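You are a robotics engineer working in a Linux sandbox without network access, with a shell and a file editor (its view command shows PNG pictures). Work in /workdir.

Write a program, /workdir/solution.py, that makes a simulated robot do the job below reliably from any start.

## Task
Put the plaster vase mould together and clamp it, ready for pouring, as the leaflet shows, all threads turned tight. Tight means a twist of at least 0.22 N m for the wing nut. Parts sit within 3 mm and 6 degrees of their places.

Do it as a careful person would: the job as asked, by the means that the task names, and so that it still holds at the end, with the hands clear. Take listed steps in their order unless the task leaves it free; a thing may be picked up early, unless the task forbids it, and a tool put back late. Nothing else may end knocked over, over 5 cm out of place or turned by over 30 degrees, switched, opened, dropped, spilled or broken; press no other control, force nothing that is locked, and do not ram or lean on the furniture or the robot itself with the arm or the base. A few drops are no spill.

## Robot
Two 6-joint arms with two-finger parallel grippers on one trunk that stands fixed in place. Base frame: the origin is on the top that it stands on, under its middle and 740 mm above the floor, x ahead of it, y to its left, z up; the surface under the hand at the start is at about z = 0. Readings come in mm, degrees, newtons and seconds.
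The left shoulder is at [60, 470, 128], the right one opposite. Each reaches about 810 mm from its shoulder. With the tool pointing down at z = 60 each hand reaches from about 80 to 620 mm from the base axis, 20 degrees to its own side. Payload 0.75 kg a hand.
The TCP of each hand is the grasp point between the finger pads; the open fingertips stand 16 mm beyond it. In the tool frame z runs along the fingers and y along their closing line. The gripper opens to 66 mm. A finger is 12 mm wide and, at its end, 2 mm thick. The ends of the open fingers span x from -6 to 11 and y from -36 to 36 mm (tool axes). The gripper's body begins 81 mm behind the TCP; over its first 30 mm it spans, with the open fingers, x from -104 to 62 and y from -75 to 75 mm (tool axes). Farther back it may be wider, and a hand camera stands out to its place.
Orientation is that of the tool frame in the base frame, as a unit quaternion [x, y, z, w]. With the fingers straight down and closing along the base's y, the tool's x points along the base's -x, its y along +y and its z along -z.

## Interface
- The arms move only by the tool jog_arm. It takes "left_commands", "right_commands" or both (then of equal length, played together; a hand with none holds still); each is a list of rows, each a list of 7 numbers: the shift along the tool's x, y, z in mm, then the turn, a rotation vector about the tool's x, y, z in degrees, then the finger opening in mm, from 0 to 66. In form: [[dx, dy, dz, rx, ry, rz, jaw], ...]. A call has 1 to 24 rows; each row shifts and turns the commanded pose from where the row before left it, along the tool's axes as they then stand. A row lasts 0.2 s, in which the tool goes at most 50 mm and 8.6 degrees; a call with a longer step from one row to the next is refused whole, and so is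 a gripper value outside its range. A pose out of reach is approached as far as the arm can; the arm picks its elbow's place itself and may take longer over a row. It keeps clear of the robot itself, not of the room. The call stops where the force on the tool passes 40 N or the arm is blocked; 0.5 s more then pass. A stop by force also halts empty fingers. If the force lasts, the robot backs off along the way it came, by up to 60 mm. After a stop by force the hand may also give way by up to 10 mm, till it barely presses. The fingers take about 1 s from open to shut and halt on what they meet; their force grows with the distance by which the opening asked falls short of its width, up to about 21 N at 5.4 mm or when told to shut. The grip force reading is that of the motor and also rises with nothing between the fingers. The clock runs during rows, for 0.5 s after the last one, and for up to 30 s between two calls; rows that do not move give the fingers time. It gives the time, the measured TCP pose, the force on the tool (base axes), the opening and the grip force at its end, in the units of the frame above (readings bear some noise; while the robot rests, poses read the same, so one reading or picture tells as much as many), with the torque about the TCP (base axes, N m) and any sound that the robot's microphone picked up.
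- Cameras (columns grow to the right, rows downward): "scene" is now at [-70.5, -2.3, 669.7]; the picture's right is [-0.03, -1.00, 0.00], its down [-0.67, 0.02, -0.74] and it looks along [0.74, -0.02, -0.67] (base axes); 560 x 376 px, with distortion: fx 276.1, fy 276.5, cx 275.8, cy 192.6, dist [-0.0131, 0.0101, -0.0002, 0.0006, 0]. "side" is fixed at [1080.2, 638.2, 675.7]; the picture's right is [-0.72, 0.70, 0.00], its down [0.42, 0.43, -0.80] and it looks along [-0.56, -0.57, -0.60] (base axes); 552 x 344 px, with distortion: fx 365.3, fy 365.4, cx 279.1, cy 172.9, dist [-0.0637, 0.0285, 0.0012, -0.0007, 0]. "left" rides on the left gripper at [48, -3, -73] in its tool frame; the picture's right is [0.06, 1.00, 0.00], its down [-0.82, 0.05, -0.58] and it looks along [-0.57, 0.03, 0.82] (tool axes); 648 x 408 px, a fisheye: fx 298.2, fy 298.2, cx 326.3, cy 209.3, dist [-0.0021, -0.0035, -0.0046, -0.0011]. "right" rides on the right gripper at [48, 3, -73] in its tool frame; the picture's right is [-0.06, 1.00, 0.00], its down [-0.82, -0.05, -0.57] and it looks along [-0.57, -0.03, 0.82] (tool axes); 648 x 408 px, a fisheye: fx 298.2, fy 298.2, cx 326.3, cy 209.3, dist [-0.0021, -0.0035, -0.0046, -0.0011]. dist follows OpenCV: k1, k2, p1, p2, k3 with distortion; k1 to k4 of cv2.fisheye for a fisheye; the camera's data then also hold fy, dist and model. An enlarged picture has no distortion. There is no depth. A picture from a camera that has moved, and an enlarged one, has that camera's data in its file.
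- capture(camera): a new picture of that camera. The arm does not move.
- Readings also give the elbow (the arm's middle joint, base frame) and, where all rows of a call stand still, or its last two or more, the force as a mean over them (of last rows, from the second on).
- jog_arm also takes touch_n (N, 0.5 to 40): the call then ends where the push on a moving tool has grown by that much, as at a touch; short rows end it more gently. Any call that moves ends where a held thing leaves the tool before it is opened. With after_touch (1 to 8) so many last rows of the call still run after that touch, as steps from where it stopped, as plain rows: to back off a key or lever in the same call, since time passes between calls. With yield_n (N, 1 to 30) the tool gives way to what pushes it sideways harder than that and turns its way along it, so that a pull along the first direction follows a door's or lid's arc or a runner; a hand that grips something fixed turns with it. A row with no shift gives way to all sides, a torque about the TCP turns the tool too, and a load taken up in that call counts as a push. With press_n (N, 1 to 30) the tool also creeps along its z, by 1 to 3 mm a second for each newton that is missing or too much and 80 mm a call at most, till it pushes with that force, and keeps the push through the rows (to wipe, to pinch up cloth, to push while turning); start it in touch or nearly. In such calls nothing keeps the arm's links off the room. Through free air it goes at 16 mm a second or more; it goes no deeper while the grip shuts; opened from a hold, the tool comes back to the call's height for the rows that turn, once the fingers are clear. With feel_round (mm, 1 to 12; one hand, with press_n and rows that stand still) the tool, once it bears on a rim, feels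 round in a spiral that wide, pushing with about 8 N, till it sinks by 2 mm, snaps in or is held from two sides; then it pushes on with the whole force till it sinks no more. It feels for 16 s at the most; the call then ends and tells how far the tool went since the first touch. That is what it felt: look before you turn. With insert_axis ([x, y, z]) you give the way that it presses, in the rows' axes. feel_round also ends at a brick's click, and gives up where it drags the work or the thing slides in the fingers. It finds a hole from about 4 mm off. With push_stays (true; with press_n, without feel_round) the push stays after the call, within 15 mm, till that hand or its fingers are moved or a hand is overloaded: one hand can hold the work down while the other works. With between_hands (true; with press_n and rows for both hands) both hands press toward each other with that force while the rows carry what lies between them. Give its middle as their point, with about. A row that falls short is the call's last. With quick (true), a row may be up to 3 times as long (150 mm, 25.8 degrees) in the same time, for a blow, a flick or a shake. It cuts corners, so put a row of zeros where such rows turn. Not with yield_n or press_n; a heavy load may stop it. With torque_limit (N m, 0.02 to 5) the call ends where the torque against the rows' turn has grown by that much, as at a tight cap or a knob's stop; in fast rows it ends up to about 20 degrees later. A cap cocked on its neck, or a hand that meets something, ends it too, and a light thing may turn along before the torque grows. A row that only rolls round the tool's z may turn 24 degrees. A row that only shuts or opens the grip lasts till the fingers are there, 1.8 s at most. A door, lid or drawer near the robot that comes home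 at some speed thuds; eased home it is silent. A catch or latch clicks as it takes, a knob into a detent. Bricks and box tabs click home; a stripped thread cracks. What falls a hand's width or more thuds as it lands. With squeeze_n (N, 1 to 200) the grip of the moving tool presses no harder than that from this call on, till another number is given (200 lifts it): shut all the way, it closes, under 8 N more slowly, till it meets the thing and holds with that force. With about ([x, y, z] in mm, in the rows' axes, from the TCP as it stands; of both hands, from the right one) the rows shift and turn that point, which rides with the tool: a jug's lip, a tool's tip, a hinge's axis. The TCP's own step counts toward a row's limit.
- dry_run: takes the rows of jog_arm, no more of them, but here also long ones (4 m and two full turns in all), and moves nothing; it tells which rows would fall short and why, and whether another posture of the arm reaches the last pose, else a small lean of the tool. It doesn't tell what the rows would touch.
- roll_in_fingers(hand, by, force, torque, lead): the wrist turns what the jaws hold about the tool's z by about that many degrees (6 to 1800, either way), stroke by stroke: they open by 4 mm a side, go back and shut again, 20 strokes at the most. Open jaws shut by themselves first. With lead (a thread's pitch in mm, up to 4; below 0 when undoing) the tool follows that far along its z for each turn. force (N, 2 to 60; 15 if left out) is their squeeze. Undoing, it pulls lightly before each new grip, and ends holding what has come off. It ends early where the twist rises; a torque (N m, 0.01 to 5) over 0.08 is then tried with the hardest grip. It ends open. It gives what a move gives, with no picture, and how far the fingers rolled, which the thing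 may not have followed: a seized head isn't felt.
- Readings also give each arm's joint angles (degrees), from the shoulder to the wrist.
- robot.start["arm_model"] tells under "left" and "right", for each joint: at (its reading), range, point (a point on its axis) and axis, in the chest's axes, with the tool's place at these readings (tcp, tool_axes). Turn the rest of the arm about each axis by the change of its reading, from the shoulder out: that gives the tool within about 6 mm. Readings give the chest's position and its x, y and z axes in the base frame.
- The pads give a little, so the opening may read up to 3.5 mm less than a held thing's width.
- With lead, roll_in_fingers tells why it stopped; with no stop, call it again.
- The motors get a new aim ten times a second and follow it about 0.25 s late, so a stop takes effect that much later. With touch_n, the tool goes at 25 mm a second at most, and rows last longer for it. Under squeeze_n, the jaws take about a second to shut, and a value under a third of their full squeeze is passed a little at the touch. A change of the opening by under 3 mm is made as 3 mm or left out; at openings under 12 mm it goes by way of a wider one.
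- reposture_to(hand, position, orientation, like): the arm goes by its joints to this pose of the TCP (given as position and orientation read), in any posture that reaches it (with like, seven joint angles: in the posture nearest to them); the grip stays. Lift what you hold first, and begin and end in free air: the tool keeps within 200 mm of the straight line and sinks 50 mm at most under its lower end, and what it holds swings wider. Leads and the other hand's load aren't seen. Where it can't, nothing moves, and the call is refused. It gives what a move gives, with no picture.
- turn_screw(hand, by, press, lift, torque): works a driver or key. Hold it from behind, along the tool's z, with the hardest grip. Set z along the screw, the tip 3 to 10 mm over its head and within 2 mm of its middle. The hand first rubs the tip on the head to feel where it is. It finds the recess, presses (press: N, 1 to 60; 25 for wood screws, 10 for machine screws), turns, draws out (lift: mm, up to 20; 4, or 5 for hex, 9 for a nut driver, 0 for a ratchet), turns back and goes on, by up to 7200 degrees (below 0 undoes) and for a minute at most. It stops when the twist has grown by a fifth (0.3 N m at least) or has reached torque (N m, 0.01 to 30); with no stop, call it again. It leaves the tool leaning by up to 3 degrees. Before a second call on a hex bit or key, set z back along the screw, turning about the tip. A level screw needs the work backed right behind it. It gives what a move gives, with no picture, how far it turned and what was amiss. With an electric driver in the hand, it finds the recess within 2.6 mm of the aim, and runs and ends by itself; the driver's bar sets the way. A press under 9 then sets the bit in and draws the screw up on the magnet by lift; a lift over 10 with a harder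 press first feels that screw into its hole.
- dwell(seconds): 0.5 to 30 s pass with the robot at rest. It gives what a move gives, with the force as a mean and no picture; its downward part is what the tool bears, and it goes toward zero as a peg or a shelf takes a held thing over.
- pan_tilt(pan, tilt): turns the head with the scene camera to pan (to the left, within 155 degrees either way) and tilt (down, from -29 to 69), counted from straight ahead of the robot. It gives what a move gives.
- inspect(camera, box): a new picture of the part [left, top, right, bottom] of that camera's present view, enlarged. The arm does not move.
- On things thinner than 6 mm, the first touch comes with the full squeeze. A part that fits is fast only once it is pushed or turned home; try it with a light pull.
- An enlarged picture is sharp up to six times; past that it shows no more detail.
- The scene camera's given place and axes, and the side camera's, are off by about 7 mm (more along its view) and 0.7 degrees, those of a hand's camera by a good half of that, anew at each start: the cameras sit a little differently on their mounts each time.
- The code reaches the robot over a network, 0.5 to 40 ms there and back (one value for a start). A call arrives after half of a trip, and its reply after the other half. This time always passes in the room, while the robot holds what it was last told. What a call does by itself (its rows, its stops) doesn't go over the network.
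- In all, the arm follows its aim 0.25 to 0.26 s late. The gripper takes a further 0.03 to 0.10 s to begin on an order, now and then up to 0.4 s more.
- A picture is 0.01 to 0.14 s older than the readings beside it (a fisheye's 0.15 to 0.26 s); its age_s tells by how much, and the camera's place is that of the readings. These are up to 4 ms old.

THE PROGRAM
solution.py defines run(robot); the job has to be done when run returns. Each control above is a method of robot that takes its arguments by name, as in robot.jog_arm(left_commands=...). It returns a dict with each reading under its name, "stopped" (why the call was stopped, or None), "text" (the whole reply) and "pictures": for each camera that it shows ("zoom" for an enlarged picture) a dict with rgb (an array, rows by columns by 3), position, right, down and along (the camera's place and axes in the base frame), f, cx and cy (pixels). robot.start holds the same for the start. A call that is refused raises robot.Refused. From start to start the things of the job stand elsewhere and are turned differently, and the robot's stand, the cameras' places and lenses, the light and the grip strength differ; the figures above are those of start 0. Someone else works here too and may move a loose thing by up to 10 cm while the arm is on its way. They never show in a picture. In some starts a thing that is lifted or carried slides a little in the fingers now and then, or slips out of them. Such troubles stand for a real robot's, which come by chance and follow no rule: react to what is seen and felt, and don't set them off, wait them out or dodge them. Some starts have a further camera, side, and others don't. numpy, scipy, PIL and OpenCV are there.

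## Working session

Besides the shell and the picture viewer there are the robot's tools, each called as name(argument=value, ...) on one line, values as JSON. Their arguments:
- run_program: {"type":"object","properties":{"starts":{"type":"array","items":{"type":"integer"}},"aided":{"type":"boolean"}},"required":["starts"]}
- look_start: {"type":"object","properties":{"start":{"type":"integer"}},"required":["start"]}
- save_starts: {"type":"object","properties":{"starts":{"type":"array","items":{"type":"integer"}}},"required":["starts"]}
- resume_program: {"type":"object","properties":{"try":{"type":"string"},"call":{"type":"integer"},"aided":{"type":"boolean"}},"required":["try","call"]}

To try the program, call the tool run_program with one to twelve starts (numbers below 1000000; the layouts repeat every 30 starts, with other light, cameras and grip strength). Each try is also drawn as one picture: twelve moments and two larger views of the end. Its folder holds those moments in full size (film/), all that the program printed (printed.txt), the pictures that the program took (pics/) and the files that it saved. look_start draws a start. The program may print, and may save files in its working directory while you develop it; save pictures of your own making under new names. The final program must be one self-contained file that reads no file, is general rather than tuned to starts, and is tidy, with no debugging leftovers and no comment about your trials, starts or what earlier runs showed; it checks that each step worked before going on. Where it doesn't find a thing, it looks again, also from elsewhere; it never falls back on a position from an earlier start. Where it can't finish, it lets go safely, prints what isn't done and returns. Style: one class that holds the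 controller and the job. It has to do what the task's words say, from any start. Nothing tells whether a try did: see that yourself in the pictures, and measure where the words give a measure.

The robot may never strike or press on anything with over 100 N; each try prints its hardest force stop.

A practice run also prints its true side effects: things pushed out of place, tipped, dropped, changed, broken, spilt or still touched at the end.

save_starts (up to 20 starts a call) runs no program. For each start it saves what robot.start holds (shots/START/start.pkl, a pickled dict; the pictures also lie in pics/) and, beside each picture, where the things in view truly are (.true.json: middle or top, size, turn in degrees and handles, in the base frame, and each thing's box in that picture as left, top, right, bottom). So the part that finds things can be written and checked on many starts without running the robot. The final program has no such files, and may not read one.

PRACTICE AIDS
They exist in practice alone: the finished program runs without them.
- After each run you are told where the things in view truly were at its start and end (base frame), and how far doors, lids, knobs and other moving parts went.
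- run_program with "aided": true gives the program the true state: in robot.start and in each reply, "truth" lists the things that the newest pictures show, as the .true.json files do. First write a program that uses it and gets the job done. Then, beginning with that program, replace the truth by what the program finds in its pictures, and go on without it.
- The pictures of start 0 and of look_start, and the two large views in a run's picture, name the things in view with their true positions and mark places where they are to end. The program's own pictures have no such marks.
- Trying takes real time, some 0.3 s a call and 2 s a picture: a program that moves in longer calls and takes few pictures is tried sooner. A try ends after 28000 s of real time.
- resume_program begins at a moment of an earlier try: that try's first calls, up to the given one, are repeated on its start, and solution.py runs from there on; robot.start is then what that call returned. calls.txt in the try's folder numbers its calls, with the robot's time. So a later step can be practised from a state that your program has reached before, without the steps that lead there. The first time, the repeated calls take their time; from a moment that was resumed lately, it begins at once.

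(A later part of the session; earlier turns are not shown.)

View /workdir/view/a.png

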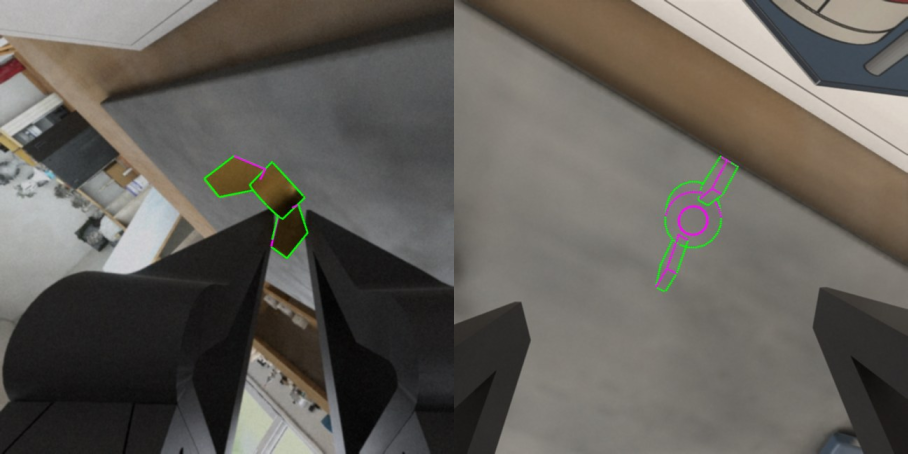

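```bash
cd /workdir && wc -l src/*.py && cat src/70_run.py src/60_job.py
```

```text
    15 src/00_head.py
    73 src/10_geom.py
    61 src/20_mesh.py
   108 src/25_models.py
    96 src/30_arm.py
   210 src/40_vision.py
   171 src/45_find.py
   128 src/50_room.py
    85 src/52_grips.py
   248 src/55_plan.py
    52 src/57_calibration.py
   376 src/60_job.py
   240 src/62_handle.py
   127 src/64_steps.py
     4 src/70_run.py
  1994 total


def run(robot):
    MouldJob(robot).work()


# ---------------------------------------------------------------- the job

class Trouble(Exception):
    """A step has not gone as it should."""


class MouldJob:
    """Drives the two arms and puts the mould together."""

    DEAD_BAND = rad([0.26, 0.62, 0.38, 0.08, 0.09, 0.18])
    NOTICEABLE = rad([0.035, 0.035, 0.045, 0.1, 0.08, 0.2])
    BETWEEN_WINGS, CLEAR_OF_WINGS, STROKE_END, TIGHT = 26.0, 54.0, rad(125), 0.42
    PATIENCE = 10
    ORDER = ["side"] * 4 + ["hoop", "collar", "yoke", "nut", "nut", "funnel"]

    def __init__(self, robot):
        self.robot = robot
        self.arms = [Record(hand=hand, zeros=np.zeros(6), stand=np.eye(4), errors=None, load=None, grip=None, jaw=60.0,
                            way=np.zeros(6), drift=np.zeros(6), band=self.DEAD_BAND, mount=None,
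                            mishaps={kind: 0 * GRIPS[kind].cost for kind in GRIPS})
                     for hand in HANDS]
        self.lenses = {name: Record(f=picture["f"], centre=np.array([picture["cx"], picture["cy"]]), size=np.array(picture["rgb"].shape[1::-1]))
                       for name, picture in robot.start["pictures"].items()}
        self.fixtures, self.loose, self.seated = [], [], []
        self.board = self.base = self.scene = self.attempt = None
        self.pulls, self.random = 0, np.random.default_rng(0)
        self.note(robot.start)

    # ------------------------------------------------------------ moving

    def note(self, reply):
        for arm in self.arms:
            if arm.hand + "_position" in reply:
                arm.q, arm.opening = read_joints(reply, arm.hand), reply[arm.hand + "_opening"]
                arm.angles, arm.moment = reply[arm.hand + "_joint angles"], reply[arm.hand + "_moment"]
        return reply

    def call(self, control, **arguments):
        return self.note(getattr(self.robot, control)(**arguments))

    def tool(self, arm):
        return true_links(arm, arm.q)[2]

    def take_charge(self, arm):
        """Commands the pose that holds an arm where it is, so that the robot's own command is known."""
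        arm.aim, arm.wanted, arm.way, arm.drift = tool_at(arm.hand, arm.q), arm.q.copy(), np.zeros(6), np.zeros(6)
        aim = tool_at(arm.hand, arm.q - sag(arm.hand, arm.q))
        with suppress(self.robot.Refused):
            reply = self.call("reposture_to", hand=arm.hand, position=aim[:3, 3].tolist(), like=list(arm.angles),
                              orientation=Rotation.from_matrix(aim[:3, :3]).as_quat().tolist())
            arm.aim = tool_at(arm.hand, arm.q) if reply["stopped"] else aim

    def rows_to(self, arm, q):
        """Rows that bring the soft joints to rest at q: each is led by its friction and held up against its sag."""
        moving = np.abs(q - arm.wanted) > self.NOTICEABLE
        arm.way[moving], arm.wanted[moving] = np.sign(q - arm.wanted)[moving], q[moving]
        aim = tool_at(arm.hand, arm.wanted - sag(arm.hand, arm.wanted) + arm.drift + arm.way * arm.band)
        poses = [between(arm.aim, aim, part) for part in np.linspace(0, 1, steps_between(arm.aim, aim, 48, 8.4) + 1)]
        steps, arm.aim = [inv(a) @ b for a, b in zip(poses, poses[1:])], aim
        return [[*step[:3, 3].tolist(), *np.degrees(rotvec(step[:3, :3])).tolist(), arm.jaw] for step in steps]

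    def jog(self, arm, rows, **options):
        """Plays rows; gives the reason if they were stopped."""
        for k in range(0, len(rows), 24):
            stopped = self.call("jog_arm", **{arm.hand + "_commands": rows[k:k + 24]}, **options)["stopped"]
            if stopped:
                self.take_charge(arm)
                return stopped
        return None

    def follow(self, arm, path, free=True):
        """Goes through postures. In free air, what is missing at the end corrects the lead of the joints that moved."""
        start = arm.wanted.copy()
        stopped = self.jog(arm, [row for q in [*path, path[-1]] for row in self.rows_to(arm, q)])
        if stopped:
            raise Trouble(f"the {arm.hand} arm was stopped: {stopped}")
        if norm((tool_at(arm.hand, arm.q) - tool_at(arm.hand, arm.wanted))[:3, 3]) > 50:
            self.take_charge(arm)
            raise Trouble(f"the {arm.hand} arm hasn't got to where it was sent")
        if free:
            short, moved = np.clip(arm.wanted - arm.q, -0.02, 0.02), arm.wanted != start
            arm.wanted, arm.drift = arm.wanted - short, arm.drift + 0.4 * short * moved
            arm.band = np.clip(arm.band + 0.25 * short * moved * arm.way, 0.5 * self.DEAD_BAND, 1.5 * self.DEAD_BAND)

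    def glide(self, arm, *goals, stride=8, free=True):
        """Takes the tool along straight lines."""
        path, here = [arm.wanted], true_links(arm, arm.wanted)[2]
        for goal in goals:
            path, here = [*path, *line(arm, here, goal, path[-1], stride)], goal
        self.follow(arm, path[1:], free)

    def settle(self, arm, goal, within=1.0, point=PADS):
        """Comes to a pose in stages, each of which corrects the one before; gives how far a point of the tool is off in the end."""
        first = true_links(arm, arm.wanted)[2]
        for k, part in enumerate((0.5, 0.8, 1, 1, 1, 1, 1, 1)):
            self.glide(arm, between(first, goal, part), stride=6)
            miss = norm((apply(self.tool(arm), point) - apply(goal, point)) * (1, 1, 0.5))
            if part == 1 and miss < within * max(1, k / 4):
                break
        return miss

    def sway(self, arm, goal, depth, radius):
        """Leans on a pose and circles round it, so that a part finds its way."""
        circles = [(radius * np.sin(part * np.pi) * np.array([np.cos(angle), np.sin(angle), 0]) - UP * depth * min(0.4 + part, 1))
                   for part, angle in zip(np.linspace(0, 1, 17), np.arange(17) * np.pi / 3)]
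        self.glide(arm, *[shifted(goal, shift) for shift in circles], stride=3, free=False)

    def press(self, arm, goal, depth, radius):
        """Lowers the tool to a pose. It never aims far below where it has got to, lest a caught part snap down on the plaster."""
        height = lambda: self.tool(arm)[2, 3] - goal[2, 3]
        while (before := height()) > 3:
            stage = max(before - 8, -2)
            self.glide(arm, raised(goal, stage), stride=3, free=False)
            if height() > max(stage + 3, 3):
                self.sway(arm, raised(goal, stage + 4), 4, radius)
                if height() > max(before - 2, 3):
                    return
        self.sway(arm, goal, depth, radius)

    def travel(self, arm, goal):
        """Takes the tool over everything to a pose."""
        self.follow(arm, route(arm, within_reach(arm, goal), self.ground(arm.load), 0 if arm.errors is not None else 30))

    def set_jaw(self, arm, opening, **options):
        arm.jaw = float(opening)
        self.jog(arm, [[0, 0, 0, 0, 0, 0, arm.jaw]] * 2, **options)

    def roll(self, arm, angle, step, **options):
        """Turns the wrist alone, by at most step degrees a row; tells whether a torque ended that."""
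        count, end = int(abs(angle) / rad(step)) + 1, arm.wanted[5] + angle
        arm.aim, arm.wanted[5] = arm.aim @ yawed(angle), end
        rows = [[0, 0, 0, 0, 0, float(np.degrees(angle)) / count, arm.jaw]] * count + [[0, 0, 0, 0, 0, 0, arm.jaw]] * 2
        stopped = self.jog(arm, rows, **options)
        if stopped and "left the tool" in stopped:  # the fingers have merely come off the wings
            return self.roll(arm, end - arm.wanted[5], step, **options)
        if stopped and "torque" not in stopped:
            raise Trouble(f"the {arm.hand} arm was stopped: {stopped}")
        return bool(stopped)

    def relax(self, arm):
        """Stops pushing: holds the arm where it is."""
        arm.wanted, arm.way = arm.q.copy(), np.zeros(6)
        self.jog(arm, self.rows_to(arm, arm.q) + self.rows_to(arm, arm.q))

    def park(self, arm):
        """Takes an arm out of the head camera's view."""
        goal = pointing(arm.hand, np.array([300, np.sign(SHOULDER[arm.hand][1]) * 640, 230]))
        if norm(tool_at(arm.hand, arm.q)[:3, 3] - goal[:3, 3]) > 60:
            if self.board is None:
                self.follow(arm, np.linspace(arm.q, joints_for(arm.hand, goal), 20)[1:])
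            else:
                self.travel(arm, goal)

    def make_way(self, arm):
        """Parks the other arm."""
        self.park(next(other for other in self.arms if other is not arm))

    # ------------------------------------------------------------ looking

    def things(self, *without):
        every = [*self.fixtures, *([self.base] if self.base else []), *self.seated, *self.loose]
        return [thing for thing in every if not any(thing is other for other in without)]

    def ground(self, *without):
        return terrain(self.things(*without))

    def bodies(self, *without):
        """What may hide a thing."""
        return [(MESH[thing.kind], thing.pose) for thing in self.things(*without) if thing.kind != "board"]

    def mould(self):
        """The mesh of the base with the parts that sit firmly on it."""
        return mesh(*[placed(inv(self.base.pose) @ thing.pose, (MESH[thing.kind].points, MESH[thing.kind].faces))
                      for thing in (self.base, *[part for part in self.seated if part.tight])])

    def keep_up(self, seen):
        """Takes over the pose in which the base was seen, if it has moved."""
        if norm(offset(seen, self.base.pose) * (1, 1, 0, 0, 0, 100)) > 2.5:
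            change = yawed(yaw_of(seen), (*seen[:2, 3], self.base.pose[2, 3])) @ inv(self.base.pose)
            for thing in (self.base, *self.seated):
                thing.pose = change @ thing.pose

    def overview(self):
        """The table as the head's camera sees it, put together from enlarged pictures."""
        for arm in self.arms:
            self.park(arm)
        if self.scene is None:
            self.call("pan_tilt", pan=0, tilt=52)
            whole = view_of(self.call("capture", camera="scene")["pictures"]["scene"])
            corners = project(whole, np.array([(x, y, z) for x in (170, 680) for y in (-570, 560) for z in (0, 90)]))
            low, high, tile = np.maximum(corners.min(0), 0), np.minimum(corners.max(0), whole.size), np.array([140, 94])
            xs, ys = map(np.linspace, low, high - tile, np.ceil((high - low - 6) / (tile - 6)).astype(int))
            self.scene = Record(pose=whole.pose, boxes=[[int(x), int(y), int(x + tile[0]), int(y + tile[1])] for x in xs for y in ys])
        view = view_of(stitched([self.call("inspect", camera="scene", box=box)["pictures"]["zoom"] for box in self.scene.boxes]))
        view.pose = self.scene.pose
        view.grey = np.median(view.rgb[patch(view, (330, -280, 11), (580, 280, 12)) > 0], axis=0)
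        return view

    def find_fixtures(self, view):
        """Finds the board, which also levels the camera, and the leaflet."""
        guesses = [yawed(0, (455, y, 0)) for y in range(-150, 151, 50)]
        board = wide_fit(view, "board", guesses, (20, 20, 12, 0.02, 0.02, 0.03)).pose
        lever = np.eye(6)
        lever[:3, 3:] = np.cross(np.eye(3), board[:3, 3] - view.pose[:3, 3]).T
        doubt, H = np.diag(np.square([7, 7, 7, 0.012, 0.012, 0.012])), lever[2:5]
        tilt = offset(yawed(yaw_of(board), (*board[:2, 3], 0)), board)[2:5]
        camera = nudged(view.pose, doubt @ H.T @ np.linalg.solve(H @ doubt @ H.T + np.diag(np.square([0.3, 5e-4, 5e-4])), tilt))
        board = camera @ inv(view.pose) @ board
        view.pose = self.scene.pose = camera
        self.board = yawed(yaw_of(board), (*board[:2, 3], 0))
        guesses = [yawed(rad(a), (x, y, 0)) for a in (-3, 0, 3) for x in range(140, 201, 10) for y in range(-180, 181, 60)]
        leaflet = wide_fit(view, "leaflet", guesses, (10, 20, 0.5, 0.002, 0.002, 0.03)).pose
        self.fixtures = [Record(kind="board", pose=self.board), Record(kind="fittings", pose=self.board), Record(kind="leaflet", pose=leaflet)]

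    def follow_board(self, view):
        """Keeps up with the board, which creeps when the base is drawn over it."""
        found = wide_fit(view, "board", [self.board], (10, 10, 0.5, 0.002, 0.002, 0.02)).pose
        change = yawed(yaw_of(found), (*found[:2, 3], 0)) @ inv(self.board)
        self.board = change @ self.board
        for thing in [*self.fixtures[:2], *self.loose]:
            thing.pose = change @ thing.pose

    def missing(self, kind):
        return COUNT[kind] - sum(thing.kind == kind for thing in self.things())

    def forget(self, thing):
        self.loose, self.seated = ([other for other in things if other is not thing] for things in (self.loose, self.seated))

    def find_missing(self, view):
        """Adds the things that a view shows and that aren't known yet."""
        for kind in filter(self.missing, COUNT):
            others = self.bodies(*[self.fixtures[1]] * (kind in ("yoke", "funnel")))
            for T in search(view, kind, self.missing(kind), self.board, others):
                thing = Record(kind=kind, pose=grounded(view.pose[:3, 3], kind, T, self.board))
                if kind == "base":
                    self.base = thing
                else:
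                    self.loose.append(thing)

    def follow_mould(self, view):
        """Keeps up with the mould, should it have been moved."""
        others = self.bodies(self.base, *self.seated)
        found = track(view, self.mould(), self.base.pose, (3, 3, 0.5, 0.003, 0.003, 0.03), others, 600)
        if found.score < SEEN:
            guesses = [self.base.pose @ yawed(rad(a), (0, y, 0)) for a in range(-48, 49, 8) for y in (-60, 0, 60)]
            small = around(view, self.base.pose[:3, 3], 260, 0.8)
            found = max([found] + [track(view, self.mould(), T, (8, 8, 0.5, 0.003, 0.003, 0.1), others, 600)
                                   for T in slide(small, self.mould(), guesses, 100, others, 6)], key=lambda found: found.score)
        if found.score > NEAR_SEEN:
            self.keep_up(found.pose)
        elif not self.seated:
            self.base = None

    def survey(self):
        """Brings the places of all things up to date from the head's camera."""
        view = self.overview()
        if self.board is None:
            self.find_fixtures(view)
        elif self.base is None:
            self.follow_board(view)
        else:
            self.follow_mould(view)
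        for thing in list(self.loose):
            found = locate(view, thing.kind, [thing.pose], 8, self.bodies(thing, self.fixtures[1]), 0.1, 1)
            if found.score < SEEN and found.share > 0.25:
                self.forget(thing)
            elif found.score > SEEN and norm(offset(found.pose, thing.pose)[:3]) > 8:
                thing.pose = grounded(view.pose[:3, 3], thing.kind, found.pose, self.board)
        self.find_missing(view)

    def view_point(self, spot, distances, slant):
        """Takes the nearer hand's camera to look at a spot at about that slant; gives the arm, if it can."""
        arm = min(self.arms, key=lambda arm: norm(SHOULDER[arm.hand] - spot))
        postures = viewpoints(arm, spot, distances, self.ground(), self.random)
        if not len(postures):
            return None
        self.make_way(arm)
        arm.jaw = 66.0
        self.travel(arm, true_links(arm, min(postures, key=lambda q: abs(np.pi - lean_of(camera_at(arm, q)) - slant)))[2])
        self.call("dwell", seconds=0.5)
        return arm

    def look_around(self):
        """Looks with the hands' cameras for what the head's camera doesn't show."""
        spots = [apply(self.board, (x, y, BOARD_TOP)) for x in (110, -90) for y in (-330, -110, 110, 330)]
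        for spot in sorted(spots, key=lambda spot: norm(spot - self.base.pose[:3, 3] - (100, 0, 0))):
            if any(map(self.missing, COUNT)) and (arm := self.view_point(spot, (280, 360), 0)):
                view = self.look(arm, spot + arc(170, 0, rad(np.arange(0, 360, 45))))
                view.grey = np.median(view.rgb[silhouette(view, MESH["board"], self.board) > silhouette(view, *view.blockers[0])], axis=0)
                self.find_missing(view)

    def look_in_mould(self, kind):
        """Looks for a lost part in the mould, where it may sit in its seat or hang askew."""
        places = [inv(self.base.pose) @ T for T in seats_for(kind, self.base.pose, self.seated).poses]
        if not (arm := self.view_point(apply(self.base.pose, (0, 0, 80)), (220, 300), rad(35))):
            return
        view = self.look(arm, apply(self.base.pose, [(x, y, z) for x in (-100, 100) for y in (-70, 70) for z in (0, 160)]))
        base, high = self.find_mould(view), APPROACH[kind][1][2]
        leans = [np.eye(4)] + [pose(rot(radial(a), rad(12)), (0, 0, MESH[kind].radius / 8)) for a in range(0, 360, 45)]
        guesses = [base @ raised(place, z) @ lean for place in places for z in np.linspace(0, high, 4) for lean in leans]
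        found = locate(view, kind, guesses, 8, self.bodies(), 0.1, 12)
        if found.score > SEEN and found.share > 0.25:
            thing = Record(kind=kind, pose=self.base.pose @ inv(base) @ found.pose)
            place = min(places, key=lambda place: misfit(kind, found.pose, base @ place))
            if kind == "nut" and norm((found.pose - base @ place)[:2, 3]) < 4:
                self.note_seated(thing, pose(rot("z", yaw_of(inv(base) @ found.pose)), place[:3, 3]))
            elif misfit(kind, found.pose, base @ place) < 1:
                self.note_seated(thing, place)
            else:
                self.loose.append(thing)

    def note_seated(self, thing, place):
        self.forget(thing)
        thing.pose, thing.tight, thing.missed = self.base.pose @ place, thing.kind != "nut", False
        self.seated.append(thing)

    def look(self, arm, points):
        """A picture of some points from the hand's camera."""
        camera, lens = camera_at(arm, arm.q), self.lenses[arm.hand]
        seen = apply(inv(camera), points)
        pixels = lens.centre + lens.f * unit(seen[:, :2]) * np.arctan2(norm(seen[:, :2], axis=1), seen[:, 2])[:, None]
        most = np.minimum(lens.f * np.array([0.8, 0.64]), lens.size / 2 - 8)
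        low, high = np.clip([pixels.min(0) - 12, pixels.max(0) + 12], lens.centre - most, lens.centre + most)
        half = np.clip((high - low) / 2, lens.f * np.arctan(65 / norm(seen, axis=1).mean()), most)
        middle = np.clip((low + high) / 2, lens.centre - most + half, lens.centre + most - half)
        low, high = middle - half, middle + half
        view = view_of(self.call("inspect", camera=arm.hand, box=np.r_[low, high].astype(int).tolist())["pictures"]["zoom"])
        view.pose, view.blockers = camera, [(hand_mesh(arm.opening), self.tool(arm))]
        return view

    def look_at(self, arm, thing, margin):
        corners = np.array([(x, y, 0) for x in (-margin, margin) for y in (-margin, margin)])
        return self.look(arm, (apply(thing.pose, MESH[thing.kind].points)[:, None] + corners).reshape(-1, 3))

    def measure_mount(self, arm):
        """Finds where the hand's camera sits, from how it sees the fingers."""
        self.set_jaw(arm, 40)
        lens = self.lenses[arm.hand]
        box = np.r_[lens.centre - lens.f * np.array([0.59, 0.27]), lens.centre + lens.f * np.array([0.59, 0.48])]
        view = view_of(self.call("inspect", camera=arm.hand, box=box.astype(int).tolist())["pictures"]["zoom"])
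        view.pose = inv(tool_at(arm.hand, arm.q)) @ view.pose
        fingers = fingers_mesh(arm.opening)
        guesses = slide(around(view, np.zeros(3), 45, 2), fingers, [raised(np.eye(4), z) for z in range(-12, 13, 4)], 20, keep=3)
        best = max((fit([view], fingers, T, (8, 8, 10, 0.002, 0.002, 0.006), spans=(30, 20, 12, 8, 5, 3), prior=np.eye(4))
                    for T in guesses), key=lambda found: found.score)
        arm.mount = arm.plain_mount = inv(best.pose) @ view.pose if best.score > SEEN else view.pose

    def calibrate(self, arm):
        """Learns the errors of an arm's readings by looking at the base from the most telling postures."""
        if arm.mount is None:
            self.measure_mount(arm)
        base, sightings, arm.jaw = self.base.pose, [], 66.0
        errors, doubt = solve_errors(arm, sightings, base)
        options = list(viewpoints(arm, apply(base, (0, 0, 45)), (230, 360), self.ground(), self.random))

        def news(q):
            J = sight_error(arm, errors, q, inv(camera_at(arm, q)) @ base, base)[1]
            return np.linalg.slogdet(SIGHT_NOISE + J @ doubt @ J.T)[1] - 0.15 * np.abs(q - arm.q).sum()

        for _ in range(min(9, len(options))):
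            self.travel(arm, true_links(arm, options.pop(np.argmax([news(q) for q in options])))[2])
            self.call("dwell", seconds=0.5)
            reach = (50, 30, 15)[min(len(sightings), 2)]
            view = self.look_at(arm, self.base, 0.6 * reach)
            guesses = [raised(base, z * reach) @ yawed(rad(a)) for z in (-0.4, 0, 0.4) for a in (-5, 0, 5)]
            found = locate(view, "base", guesses, reach, self.bodies(self.base), 0.1, 5)
            if found.score > SEEN:
                sightings.append((arm.q, inv(view.pose) @ found.pose, inv(found.certainty) + SIGHT_NOISE))
                errors, doubt = solve_errors(arm, sightings, base)
                vars(arm).update(vars(with_errors(arm, errors)))
            if len(sightings) == 5:
                arm.errors = errors
                return
        raise Trouble(f"the {arm.hand} hand's camera doesn't find the base")
```

```bash
cd /workdir && cat src/62_handle.py
```

```text
    def find_near(self, arm, thing, reach):
        """Corrects a loose thing's pose from the hand's camera; gives the pose as that camera sees it."""
        view = self.look_at(arm, thing, reach)
        middle = pose(None, apply(thing.pose, MESH[thing.kind].middle))
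        nut, turn = thing.kind == "nut", {"nut": 15, "side": 7}.get(thing.kind, 3)
        variants = [thing.pose @ yawed(rad(a)) for a in (-20, 0, 20)] if nut else [raised(thing.pose, z) for z in (-4, 0, 4)]
        guesses = [middle @ yawed(rad(a)) @ inv(middle) @ T for T in variants for a in (-turn, 0, turn)]
        found = locate(view, thing.kind, guesses, reach, self.bodies(thing, self.fixtures[1]), 0.2 if nut else 0.03)
        if found.score < NEAR_SEEN:
            if thing is not self.base:
                self.forget(thing)
            raise Trouble(f"the {thing.kind} isn't where it was")
        thing.pose = grounded(view.pose[:3, 3], thing.kind, found.pose, self.board)
        return found.pose

    def find_held(self, arm, view):
        """Finds how the thing in a hand lies between the fingers; it may have slid or turned there."""
        thing, tool, body = arm.load, self.tool(arm), MESH[arm.load.kind]
        if not self.grips_something(arm, arm.grip):
            raise Trouble(f"the {thing.kind} has slipped out of the fingers")
        pads, others, expected = tool @ pose(None, PADS), self.bodies(thing), tool @ inv(arm.grip.tool)
        changes = [np.eye(4), raised(np.eye(4), 3), raised(np.eye(4), 6)]
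        turn = min(9 / norm(apply(inv(pads) @ expected, body.points), axis=1).max(), rad(9))
        changes += [pose(rot(axis, sign * k * turn)) for k in range(1, 6) for sign in (1, -1)
                    for axis in ("yxz" if thing.kind == "nut" else "yx" if k < 3 else "y")]
        best = Record(pose=expected, score=SEEN if edge_points(view, body, expected, others).share < 0.25 else 0.0)
        for k, change in enumerate(changes):
            found = track(view, body, pads @ change @ inv(pads) @ expected, (3, 3, 3, 0.1, 0.1, 0.1), others)
            found.score *= (found.share > (0.25 if thing.kind == "hoop" else 0.18)) * (1 - k / 200)
            best = max(best, found, key=lambda found: found.score)
            if best.score > (0.68 if thing.kind == "nut" else 0.58):
                break
        if best.score < NEAR_SEEN:
            raise Trouble(f"the {thing.kind} isn't seen in the hand")
        thing.pose, arm.grip.tool = best.pose, inv(best.pose) @ tool

    def held_points(self, arm):
        return apply(self.tool(arm) @ inv(arm.grip.tool), MESH[arm.load.kind].points)

    def find_mould(self, view):
        """The base's pose as a hand's camera sees it."""
        spread, whole, known = (4, 4, 3, 0.02, 0.02, 0.03), self.mould(), self.base.pose
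        others = self.bodies(self.base, *self.seated)
        starts = [known, track(view, MESH["base"], known, spread, self.bodies(self.base), 600).pose,
                  *slide(view, whole, [known @ yawed(rad(a)) for a in (-2, 0, 2)], 9, others, 2)]
        best = max((fit([view], whole, T, spread, others, (16, 11, 8, 5, 3), known, 600) for T in starts), key=lambda found: found.score)
        if best.score < NEAR_SEEN:
            raise Trouble("the mould isn't where it was")
        self.keep_up(best.pose)
        return best.pose

    def look_over_mould(self, arm, thing):
        self.call("dwell", seconds=0.5)
        points = self.held_points(arm) if thing is arm.load else apply(thing.pose, MESH[thing.kind].points)
        return self.look(arm, np.vstack([points, apply(self.base.pose, MESH["base"].points)]))

    def check_over_mould(self, arm):
        """Measures the thing in the hand and the mould in one picture; gives the base's pose."""
        view = self.look_over_mould(arm, arm.load)
        self.find_held(arm, view)
        return self.find_mould(view)

    # ------------------------------------------------------------ handling

    def reach_for(self, thing, choose):
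        """Brings a hand over a thing, as the move that choose gives asks; gives the move and the tool's pose for the grip."""
        move = None
        for _ in range(4):
            move = move or choose()
            if move is None:
                raise Trouble(f"no hand can take the {thing.kind} where it has to go")
            arm, before = move.arm, thing.pose
            self.make_way(arm)
            arm.jaw, self.attempt = 66.0, (arm, move.family, alike(GRIPS[move.family], move.grip))
            self.travel(arm, backed(thing.pose @ move.approach, STAND_OFF))
            self.call("dwell", seconds=0.5)
            seen = self.find_near(arm, thing, 20)
            tools, ground = np.array([before, thing.pose]) @ move.approach, self.ground(thing)
            costs = strain(arm, tools) + room_costs(arm, tools, move.grip.opening, ground)
            if not costs[1] < costs[0] + 2.5:
                move = None
            elif norm(offset(tools[1], tools[0]) * (1, 1, 1, 50, 50, 50)) < 20:
                return move, seen @ move.approach
        raise Trouble(f"the {thing.kind} can't be taken")

    @staticmethod
    def grips_something(arm, grip):
        return arm.opening > min(grip.width / 4, 2.5)

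    def grasp(self, arm, goal, grip):
        arm.jaw = float(grip.opening)
        self.settle(arm, backed(goal, 20), 2.5)
        self.settle(arm, goal, 1.5)
        self.set_jaw(arm, 0)
        if not self.grips_something(arm, grip) or arm.opening > grip.width + 9:
            self.let_go(arm, grip.opening)
            raise Trouble("the fingers have not closed on the thing")

    def pick(self, thing, goals):
        """Lifts a thing with the hand and the grip that suit its way to the goals."""
        move, goal = self.reach_for(thing, lambda: next_move(self.arms, thing.kind, thing.pose, goals, self.ground(thing), self.board))
        arm = move.arm
        self.grasp(arm, goal, move.grip)
        arm.load, arm.grip, arm.origin = thing, move.grip, goal
        self.glide(arm, raised(goal, 25), stride=6, free=False)
        self.call("dwell", seconds=0.5)
        self.find_held(arm, self.look(arm, self.held_points(arm)))
        arm.grip.opening = min(max(arm.grip.opening, arm.opening + 10), 66)
        return arm

    def let_go(self, arm, opening, back=STAND_OFF):
        """Eases off, opens the fingers and draws back."""
        self.relax(arm)
        self.set_jaw(arm, opening)
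        arm.load = None
        self.glide(arm, backed(self.tool(arm), back))

    def set_down(self, arm, target, rest):
        """Puts what a hand holds on the board in a pose from which it comes to rest in another."""
        thing = arm.load
        self.travel(arm, raised(target, 25) @ arm.grip.tool)
        self.call("dwell", seconds=0.5)
        self.find_held(arm, self.look(arm, self.held_points(arm)))
        self.settle(arm, raised(target, 7) @ arm.grip.tool, 1.5)
        self.glide(arm, raised(target, -3.5) @ arm.grip.tool, stride=3, free=False)
        thing.pose = rest
        self.let_go(arm, arm.grip.opening)

    def start_thread(self, arm, on_rod):
        """Turns a nut that lies on its rod, pulls lightly and tells whether the thread holds it."""
        turned = [on_rod @ yawed(rad(-a)) for a in range(25, 301, 25)]
        self.glide(arm, *[raised(T, -4) @ arm.grip.tool for T in turned], free=False)
        self.glide(arm, raised(turned[-1], 7) @ arm.grip.tool, stride=3, free=False)
        try:
            base = self.check_over_mould(arm)
        except Trouble:  # in doubt it is left on the rod, where it is looked at again
            return True
        return apply(inv(base), arm.load.pose[:3, 3])[2] < SEAT["nut"][0] + 1.5

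    def insert(self, arm, place):
        """Lowers the part in a hand into a place on the base and checks that it is there; a new try makes up for the last one's miss."""
        thing, lead = arm.load, np.zeros(3)
        hover, entry = (place @ pose(None, shift) for shift in APPROACH[thing.kind])
        middle = MESH[thing.kind].middle * (1, 1, 0)
        for sway in (1.5, 2, 3, 4):
            self.travel(arm, self.base.pose @ hover @ arm.grip.tool)
            base = shifted(self.check_over_mould(arm), lead)
            tool, ground = raised(self.base.pose @ place @ arm.grip.tool, SMALL_DROP)[None], self.ground(thing)
            if not strain(arm, tool)[0] + seating_costs(arm, thing.kind, self.base.pose @ place, tool, arm.grip.width, ground)[0] < 12:
                raise Trouble(f"the {thing.kind} has turned in the fingers")
            self.settle(arm, base @ entry @ arm.grip.tool, 0.6 if thing.kind in ("nut", "funnel") else 0.9, apply(inv(arm.grip.tool), middle))
            self.press(arm, base @ place @ arm.grip.tool, 4 if thing.kind == "nut" else 6, sway)
            seat = self.check_over_mould(arm) @ place
            if misfit(thing.kind, thing.pose, seat) < 1.5 and (thing.kind != "nut" or self.start_thread(arm, seat)):
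                return
            lead += 0.6 * np.clip(apply(seat, middle) - apply(thing.pose, middle), -3, 3) * (1, 1, 0)
            self.glide(arm, raised(self.tool(arm), hover[2, 3] - place[2, 3]), stride=4)
        raise Trouble(f"the {thing.kind} doesn't go into its seat")

    def seat(self, arm, target):
        """Puts the part in a hand into the mould and checks that it stays there."""
        thing, place = arm.load, inv(self.base.pose) @ target
        if thing.kind == "nut":
            place = place @ yawed(true_joints(arm, target @ arm.grip.tool)[5] + rad(150))
        self.insert(arm, place)
        if thing.kind == "nut":
            self.let_go(arm, self.CLEAR_OF_WINGS, 5)
        else:
            self.let_go(arm, arm.grip.opening)
            view = self.look_over_mould(arm, thing)
            base = self.find_mould(view)
            found = track(view, MESH[thing.kind], base @ place, (2, 2, 2, 0.04, 0.04, 0.04), self.bodies(thing))
            if found.score < NEAR_SEEN or misfit(thing.kind, found.pose, base @ place) > 1:
                self.forget(thing)
                raise Trouble(f"the {thing.kind} isn't seen to sit right")
        self.note_seated(thing, place)

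    def stroke(self, arm, step):
        """Turns a nut by its wings as far as the wrist goes; tells whether it has become tight."""
        self.set_jaw(arm, self.BETWEEN_WINGS)
        self.roll(arm, rad(4), 3)
        friction, tight = np.clip(arm.moment[2], 0.06, 0.16), False
        while not tight and arm.wanted[5] < self.STROKE_END - rad(5):
            if self.roll(arm, self.STROKE_END - arm.wanted[5], step, torque_limit=0.12):
                for _ in range(8):
                    self.roll(arm, rad(4), 3)
                    if tight := arm.moment[2] - friction > self.TIGHT:
                        break
        self.roll(arm, rad(-12), 7)
        self.set_jaw(arm, self.CLEAR_OF_WINGS)
        return tight

    def find_on_rod(self, arm, nut):
        """Measures a nut's height and turn on its rod; gives its pose as the hand's camera sees it, and the way left to the yoke."""
        view = self.look_over_mould(arm, nut)
        base, place = self.find_mould(view), inv(self.base.pose) @ nut.pose
        guesses = [base @ raised(place, z) @ yawed(rad(a)) for a in range(0, 180, 10) for z in (0, -2.5)]
        found = locate(view, "nut", guesses, 3, self.bodies(nut), 0.02, 6)
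        seen = inv(base) @ found.pose
        if found.score < NEAR_SEEN or norm(seen[:2, 3] - place[:2, 3]) > 2.5:
            if nut.missed:
                self.forget(nut)
            nut.missed = True
            raise Trouble("the nut isn't seen on its rod")
        nut.missed = False
        nut.pose = self.base.pose @ yawed(yaw_of(seen), (*place[:2, 3], seen[2, 3]))
        return base @ inv(self.base.pose) @ nut.pose, seen[2, 3] - YOKE_SEAT - YOKE_HEIGHT

    def tighten(self, nut):
        """Runs a started nut down its rod till it is tight."""
        def astride(arm, T, near):
            """The tool's pose with a finger on each side of the wings, and the wrist's roll within a quarter turn of near."""
            tool = pose(T[:3, :3] @ DOWNWARD, (*T[:2, 3], T[2, 3] + 21))
            roll = true_joints(arm, tool)[5]
            return tool @ yawed(near + wrapped(roll - near, np.pi) - roll) @ pose(None, (-2, 0, 0))

        arm = min(self.arms, key=lambda arm: strain(arm, astride(arm, nut.pose, 0)[None])[0] + norm(self.tool(arm)[:3, 3] - nut.pose[:3, 3]) / 100)
        if norm(self.tool(arm)[:3, 3] - nut.pose[:3, 3]) > 40:
            self.make_way(arm)
            arm.jaw = self.CLEAR_OF_WINGS
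            self.travel(arm, raised(astride(arm, nut.pose, 0), 25))
        tight = False
        for _ in range(8):
            seen, left = self.find_on_rod(arm, nut)
            if tight and left < 2.8:
                nut.tight = True
                return self.glide(arm, backed(self.tool(arm), STAND_OFF))
            if tight:
                raise Trouble("the nut is stuck above the yoke")
            goal = astride(arm, seen, rad(-30))
            self.roll(arm, true_joints(arm, goal)[5] - arm.wanted[5], 22)
            if self.settle(arm, goal, 1.2) > 4:
                raise Trouble("the fingers don't get round the nut")
            for k in range(4):
                if k:
                    self.roll(arm, rad(-188), 22)
                if tight := self.stroke(arm, 18 if left - 0.63 * k > 3 else 9):
                    break
        raise Trouble("the nut doesn't become tight")
```

```bash
cd /workdir && cat src/64_steps.py
```

```text
    # ------------------------------------------------------------ the steps

    def carry(self, thing, goals):
        """Takes a thing to one of the goals, by way of the board if it needs another grip or the other hand."""
        for _ in range(6):
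            arm = self.pick(thing, goals)
            move = next_move(self.arms, thing.kind, thing.pose, goals, self.ground(thing), self.board, arm)
            if move is None:
                raise Trouble(f"the {thing.kind} lies badly in the hand")
            if move.count == 1 and goals.seats:
                return self.seat(arm, move.target)
            self.set_down(arm, move.target, move.rest)
            if move.count == 1:
                return None
        raise Trouble(f"the {thing.kind} doesn't come right")

    def stand_up(self, side):
        """Raises a lying side by its stud till it stands."""
        def choose():
            poses, askew = rising(side.pose, self.board), (side.pose @ GRIPS["stud"].tool)[:, 2, 1]
            return grip_along(self.arms, "stud", poses, [self.ground(side)] * len(poses), 20 * askew ** 2)

        move, goal = self.reach_for(side, choose)
        self.grasp(move.arm, goal, move.grip)
        self.forget(side)
        poses = rising(side.pose, self.board)
        shift = (goal - poses[0] @ move.grip.tool)[:3, 3]
        self.glide(move.arm, *[shifted(T @ move.grip.tool, shift) for T in poses[1:]], stride=4, free=False)
        self.let_go(move.arm, 40)

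    def fit_part(self, kind):
        """Takes the handiest loose part of a kind into the mould."""
        goals, parts = seats_for(kind, self.base.pose, self.seated), [thing for thing in self.loose if thing.kind == kind]
        moves = [(move.cost, k) for k, thing in enumerate(parts)
                 if (move := next_move(self.arms, kind, thing.pose, goals, self.ground(thing), self.board))]
        lying = [thing for thing in parts if kind == "side" and lean_of(thing.pose) > rad(60)]
        if moves:
            self.carry(parts[min(moves)[1]], goals)
        elif lying:
            self.stand_up(lying[0])
        else:
            raise Trouble(f"no {kind} is within reach")

    def draw_base(self):
        """Makes one pull that brings the base nearer to the hands, or clears its way."""
        self.pulls += 1
        things = [thing for thing in self.things(self.base) if thing.kind != "board"]
        plan = plan_drag(self.arms, self.base.pose, self.board, things)
        if plan is None:
            raise Trouble("the base can't be brought within reach")
        for thing in [thing for thing, hit in zip(things, plan.hits) if hit and thing.kind in COUNT]:
            trail = [Record(kind="base", pose=yawed(yaw, (x, y, BOARD_TOP))) for x, y, yaw in plan.trail]
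            return self.carry(thing, free_places(thing.kind, self.board, terrain(self.things(thing) + trail)))
        rod, way, length = plan.pulls[0]
        way, askew = radial(np.degrees(way)), lean_of(self.base.pose) > rad(1)
        move, goal = self.reach_for(self.base, lambda: grip_for_pull(self.arms, self.base.pose, rod, way * length, self.ground()))
        self.grasp(move.arm, goal, move.grip)
        self.base, lead = None, 5
        for arm in self.arms if askew else []:
            arm.errors = None
        for _ in range(3):  # the soft arm stays behind its command
            self.glide(move.arm, shifted(goal, way * (length + lead)), stride=7, free=False)
            lead = min(lead + length - (self.tool(move.arm) - goal)[:3, 3] @ way, 40)
        self.let_go(move.arm, 50)
        self.glide(move.arm, raised(self.tool(move.arm), 30), stride=15)

    def advance(self):
        """Does the next thing that is to be done; tells whether the mould is ready."""
        self.survey()
        if self.base is None:
            raise Trouble("the base isn't in sight")
        for arm in self.arms:
            if arm.errors is None:
                self.make_way(arm)
                self.calibrate(arm)
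        if len(self.seated) == len(self.ORDER):
            return True
        kind, count = self.ORDER[len(self.seated)], len(self.seated)
        if self.missing(kind):
            self.look_in_mould(kind)
        if self.missing(kind) or (not self.seated and any(map(self.missing, COUNT))):
            self.look_around()
        if not self.seated and rod_strain(self.arms, np.array([[*self.base.pose[:2, 3], yaw_of(self.base.pose)]]))[0] > 8 * max(self.pulls - 4, 1):
            self.draw_base()
            return False
        if sum(part.tight for part in self.seated) == len(self.seated) == count:
            self.fit_part(kind)
        if self.seated and not self.seated[-1].tight:
            self.tighten(self.seated[-1])
        return False

    def free_hands(self):
        """Puts back what the hands hold where they took it, and draws them clear."""
        for arm in self.arms:
            thing = arm.load
            if thing and arm.opening > 1:
                self.travel(arm, raised(arm.origin, 25))
                self.glide(arm, arm.origin, stride=4, free=False)
                self.let_go(arm, arm.grip.opening)
            elif self.tool(arm)[2, 3] < 200:
                self.let_go(arm, min(max(arm.jaw, arm.opening + 10), 66))
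            arm.load = None
            if thing:
                self.forget(thing)

    def work(self):
        """Goes on step by step; after a trouble it frees the hands, looks anew and tries another way."""
        for arm in self.arms:
            self.take_charge(arm)
        troubles, troubled = Counter(), False
        for _ in range(120):
            try:
                if troubled:
                    self.free_hands()
                troubled, self.attempt = False, None
                if troubles[len(self.seated)] >= self.PATIENCE or self.advance():
                    break
            except (Trouble, self.robot.Refused) as trouble:
                print(f"Trouble: {trouble}.")
                troubles[len(self.seated)] += 1
                troubled = True
                if self.attempt:
                    arm, family, grips = self.attempt
                    arm.mishaps[family] += 2 * grips
        left = self.ORDER[sum(part.tight for part in self.seated):]
        print("Not done: " + ", ".join(left) + "." if left else "The mould is together and clamped.")
```

```bash
cd /workdir && cat src/57_calibration.py src/30_arm.py src/00_head.py && cat tools/mk.sh && ls dev tools
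```

```text
# ---------------------------------------------------------------- calibration

# How far off these may be: the joints' zeros, the arm's stand, and the turn of the hand's camera about the fingertips.
ERROR_SPREAD = np.r_[rad([2, 2, 2, 2.5, 2.5, 2.5]), 12, 10, 6, rad([0.5, 0.5, 1.5, 0.5, 0.5, 0.5])]
SIGHT_NOISE = np.diag(np.r_[0.8, 0.8, 0.8, rad([0.3, 0.3, 0.2])] ** 2)


def with_errors(arm, errors):
    """The calibration of an arm that has these errors."""
    tips, level = pose(None, (3, 0, 12)), pose(None, SHOULDER[arm.hand])
    return Record(hand=arm.hand, zeros=errors[:6], stand=nudged(level, errors[6:12]) @ inv(level),
                  mount=nudged(tips, np.r_[0, 0, 0, errors[12:]]) @ inv(tips) @ arm.plain_mount)


def camera_at(arm, q):
    return true_links(arm, q)[2] @ arm.mount


def sight_error(arm, errors, q, seen, base):
    """How far from its place the base appears when the camera sees it so, and how that changes with the errors."""
    miss = lambda e: offset(camera_at(with_errors(arm, e), q) @ seen, base)
    here = miss(errors)
    return here, np.array([(miss(errors + 0.01 * e) - here) * 100 for e in np.diag(ERROR_SPREAD)]).T / ERROR_SPREAD


def solve_errors(arm, sightings, base):
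    """The errors that explain the sightings of the base best, and their covariance."""
    errors = np.zeros(len(ERROR_SPREAD))
    for _ in range(4):
        certainty = np.diag(ERROR_SPREAD ** -2)
        pull = certainty @ errors
        for q, seen, noise in sightings:
            miss, J = sight_error(arm, errors, q, seen, base)
            weighted = np.linalg.solve(noise, J).T
            certainty, pull = certainty + weighted @ J, pull + weighted @ miss
        errors = errors - np.linalg.solve(certainty, pull)
    return errors, inv(certainty)


def viewpoints(arm, point, distances, ground, random):
    """Easy postures, well above everything, from which the hand's camera looks at a point."""
    rolls, leans = turns(2, random.uniform(-np.pi, np.pi, 3000)), Rotation.from_rotvec(random.normal(0, (0.45, 0.45, 0), (3000, 3)))
    tools = pose(DOWNWARD) @ rolls
    tools[:, :3, :3] = leans.as_matrix() @ tools[:, :3, :3]
    aims = apply(arm.mount, np.outer(random.uniform(*distances, 3000), (0, -0.15, 1)))
    tools[:, :3, 3] = point - np.einsum("nij,nj->ni", tools[:, :3, :3], aims)
    tools = tools[strain(arm, tools) < 2.5]
    q = true_joints(arm, tools)
    clear = crowding(ground, spread_over(tools, np.vstack([TIPS[0], PALM])), (36, 45, 1)) + arm_crowding(arm, q, 60, ground) == 0
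    return q[clear][:40]


# ---------------------------------------------------------------- the arms' kinematics

HANDS = ("left", "right")
SHOULDER = {"left": np.array([59.9, 469.9, 128.0]), "right": np.array([59.9, -470.1, 128.0])}
UPPER_ARM, FOREARM, WRIST = np.array([59.55, 0.0, 300.0]), 300.0, 199.7
JOINT_SIGNS = {"left": np.array([-1, 1, 1, -1, 1, -1]), "right": np.ones(6)}
DOWNWARD = np.diag([-1.0, 1.0, -1.0])
JOINT_LOW, JOINT_HIGH, FULL_SPAN = rad([-165, -95, 8, -165, 16, -165]), rad([165, 68, 170, 165, 123, 165]), 596.0


def turns(axis, angles):
    """Poses that turn about the axis 0, 1 or 2 by an array of angles."""
    angles = np.asarray(angles, float)
    T = np.tile(np.eye(4), (*angles.shape, 1, 1))
    i, j = (axis + 1) % 3, (axis + 2) % 3
    T[..., i, i] = T[..., j, j] = np.cos(angles)
    T[..., j, i], T[..., i, j] = np.sin(angles), -np.sin(angles)
    return T


def links(hand, q):
    """Poses of the elbow, the wrist and the tool at the joint angles q."""
    elbow = pose(None, SHOULDER[hand]) @ turns(2, q[0]) @ turns(1, q[1]) @ pose(None, UPPER_ARM)
    wrist = elbow @ turns(1, q[2] - np.pi / 2) @ pose(None, (FOREARM, 0, 0))
    tool = wrist @ turns(0, q[3]) @ turns(1, q[4]) @ turns(0, q[5]) @ pose(None, (WRIST, 0, 0)) @ turns(1, np.pi / 2)
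    return elbow, wrist, tool


def tool_at(hand, q):
    return links(hand, q)[2]


def joints_for(hand, T):
    """Joint angles for one tool pose or an array of them, with the arm stretched where it is too short."""
    wrist = T[..., :3, 3] - T[..., :3, 2] * WRIST - SHOULDER[hand]
    upper, bend = norm(UPPER_ARM), np.arctan2(UPPER_ARM[0], UPPER_ARM[2])
    span = np.clip(norm(wrist, axis=-1), 30, upper + FOREARM - 1e-6)
    waist = np.arctan2(wrist[..., 1], wrist[..., 0])
    shoulder = (np.arctan2(norm(wrist[..., :2], axis=-1), wrist[..., 2]) - bend
                - np.arccos((upper ** 2 + span ** 2 - FOREARM ** 2) / (2 * upper * span)))
    elbow = np.pi + bend - np.arccos((upper ** 2 + FOREARM ** 2 - span ** 2) / (2 * upper * FOREARM))
    M = turns(1, np.pi / 2 - shoulder - elbow) @ turns(2, -waist) @ T @ turns(1, -np.pi / 2)
    return np.stack([waist, shoulder, elbow, np.arctan2(M[..., 1, 0], -M[..., 2, 0]),
                     np.arccos(np.clip(M[..., 0, 0], -1, 1)), np.arctan2(M[..., 0, 1], M[..., 0, 2])], axis=-1)


def pointing(hand, p, roll=0.0, tilt=0.0):
    """A tool pose at p, tilted away from the shoulder; at no roll the camera is on the shoulder's side."""
    away = np.arctan2(*(p - SHOULDER[hand])[1::-1])
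    return pose(rot("z", away) @ rot("y", -tilt) @ DOWNWARD @ rot("z", roll), p)


def read_joints(reading, hand):
    """Joint angles from a reading, refined by its finer TCP position."""
    q = rad(np.delete(reading[hand + "_joint angles"], 2)) * JOINT_SIGNS[hand]
    at = tool_at(hand, q)[:3, 3]
    J = (tool_at(hand, q[:, None] + 1e-3 * np.eye(6))[:, :3, 3] - at) / 1e-3
    return q + J @ np.linalg.solve(J.T @ J + 100 ** 2 * np.eye(3), reading[hand + "_position"] - at)


def true_links(arm, q):
    """Where the elbow, the wrist and the tool of a calibrated arm truly are when its joints read q."""
    return [arm.stand @ T for T in links(arm.hand, (q + arm.zeros).T)]


def true_joints(arm, T):
    return joints_for(arm.hand, inv(arm.stand) @ T) - arm.zeros


def span_of(arm, T):
    """Distance from the shoulder to the wrist."""
    return norm(T[..., :3, 3] - WRIST * T[..., :3, 2] - apply(arm.stand, SHOULDER[arm.hand]), axis=-1)


def within_reach(arm, T):
    """Tool poses, leant about their own points as far as the arm's length asks."""
    out = T[..., :3, 3] - apply(arm.stand, SHOULDER[arm.hand])
    far, ahead = norm(out, axis=-1, keepdims=True), T[..., :3, 2]
    most = np.arccos(np.clip((far ** 2 + WRIST ** 2 - (FULL_SPAN - 0.5) ** 2) / (2 * far * WRIST), -1, 1))
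    excess = np.arccos(np.clip(np.sum(ahead * out / far, axis=-1, keepdims=True), -1, 1)) - most
    leant = T.copy()
    leant[..., :3, :3] = Rotation.from_rotvec(unit(np.cross(ahead, out)) * np.maximum(excess, 0)).as_matrix() @ T[..., :3, :3]
    return leant


def backed(T, distance):
    """A tool pose drawn back along its fingers."""
    return T @ pose(None, (0, 0, -distance))


def sag(hand, q):
    """How far the soft joints come to rest from their command under the arm's weight."""
    _, wrist, tool = (norm(T[:2, 3] - SHOULDER[hand][:2]) for T in links(hand, q))
    return rad([0, 0.1 + 0.002 * tool, 0.5, 0, 0.002 * (tool - wrist), 0])
"""Puts the plaster vase mould together and clamps it, as the leaflet shows."""
from collections import Counter
from contextlib import suppress
from types import SimpleNamespace as Record

import cv2
import numpy as np
from numpy import radians as rad
from numpy.linalg import inv, norm
from scipy.spatial import ConvexHull
from scipy.spatial.transform import Rotation

UP = np.array([0.0, 0.0, 1.0])


cd /workdir; cat src/*.py dev/base.py > solution.py
if [ -n "$2" ]; then echo "BLOB='$(base64 -w0 $2)'" >> solution.py; fi
cat dev/$1.py >> solution.py; python3 -m py_compile solution.py
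dev:
base.py
cal_base.py
cal_base2.py
cal_finger.py
cal_parts.py
ex.py
full.py
g.py
kin.py
t1.py
t10.py
t11.py
t12.py
t13.py
t14.py
t15.py
t16.py
t17.py
t18.py
t19.py
t2.py
t20.py
t3.py
t4.py
t5.py
t6.py
t7.py
t8.py
t9.py
test_find.py
test_plan.py

tools:
ed.py
jobs.py
lay.py
lay2.py
lg.sh
lib.py
mk.sh
mkex.sh
mont.py
plan_view.py
plot.py
tf.sh
tp.sh
tr.sh
```

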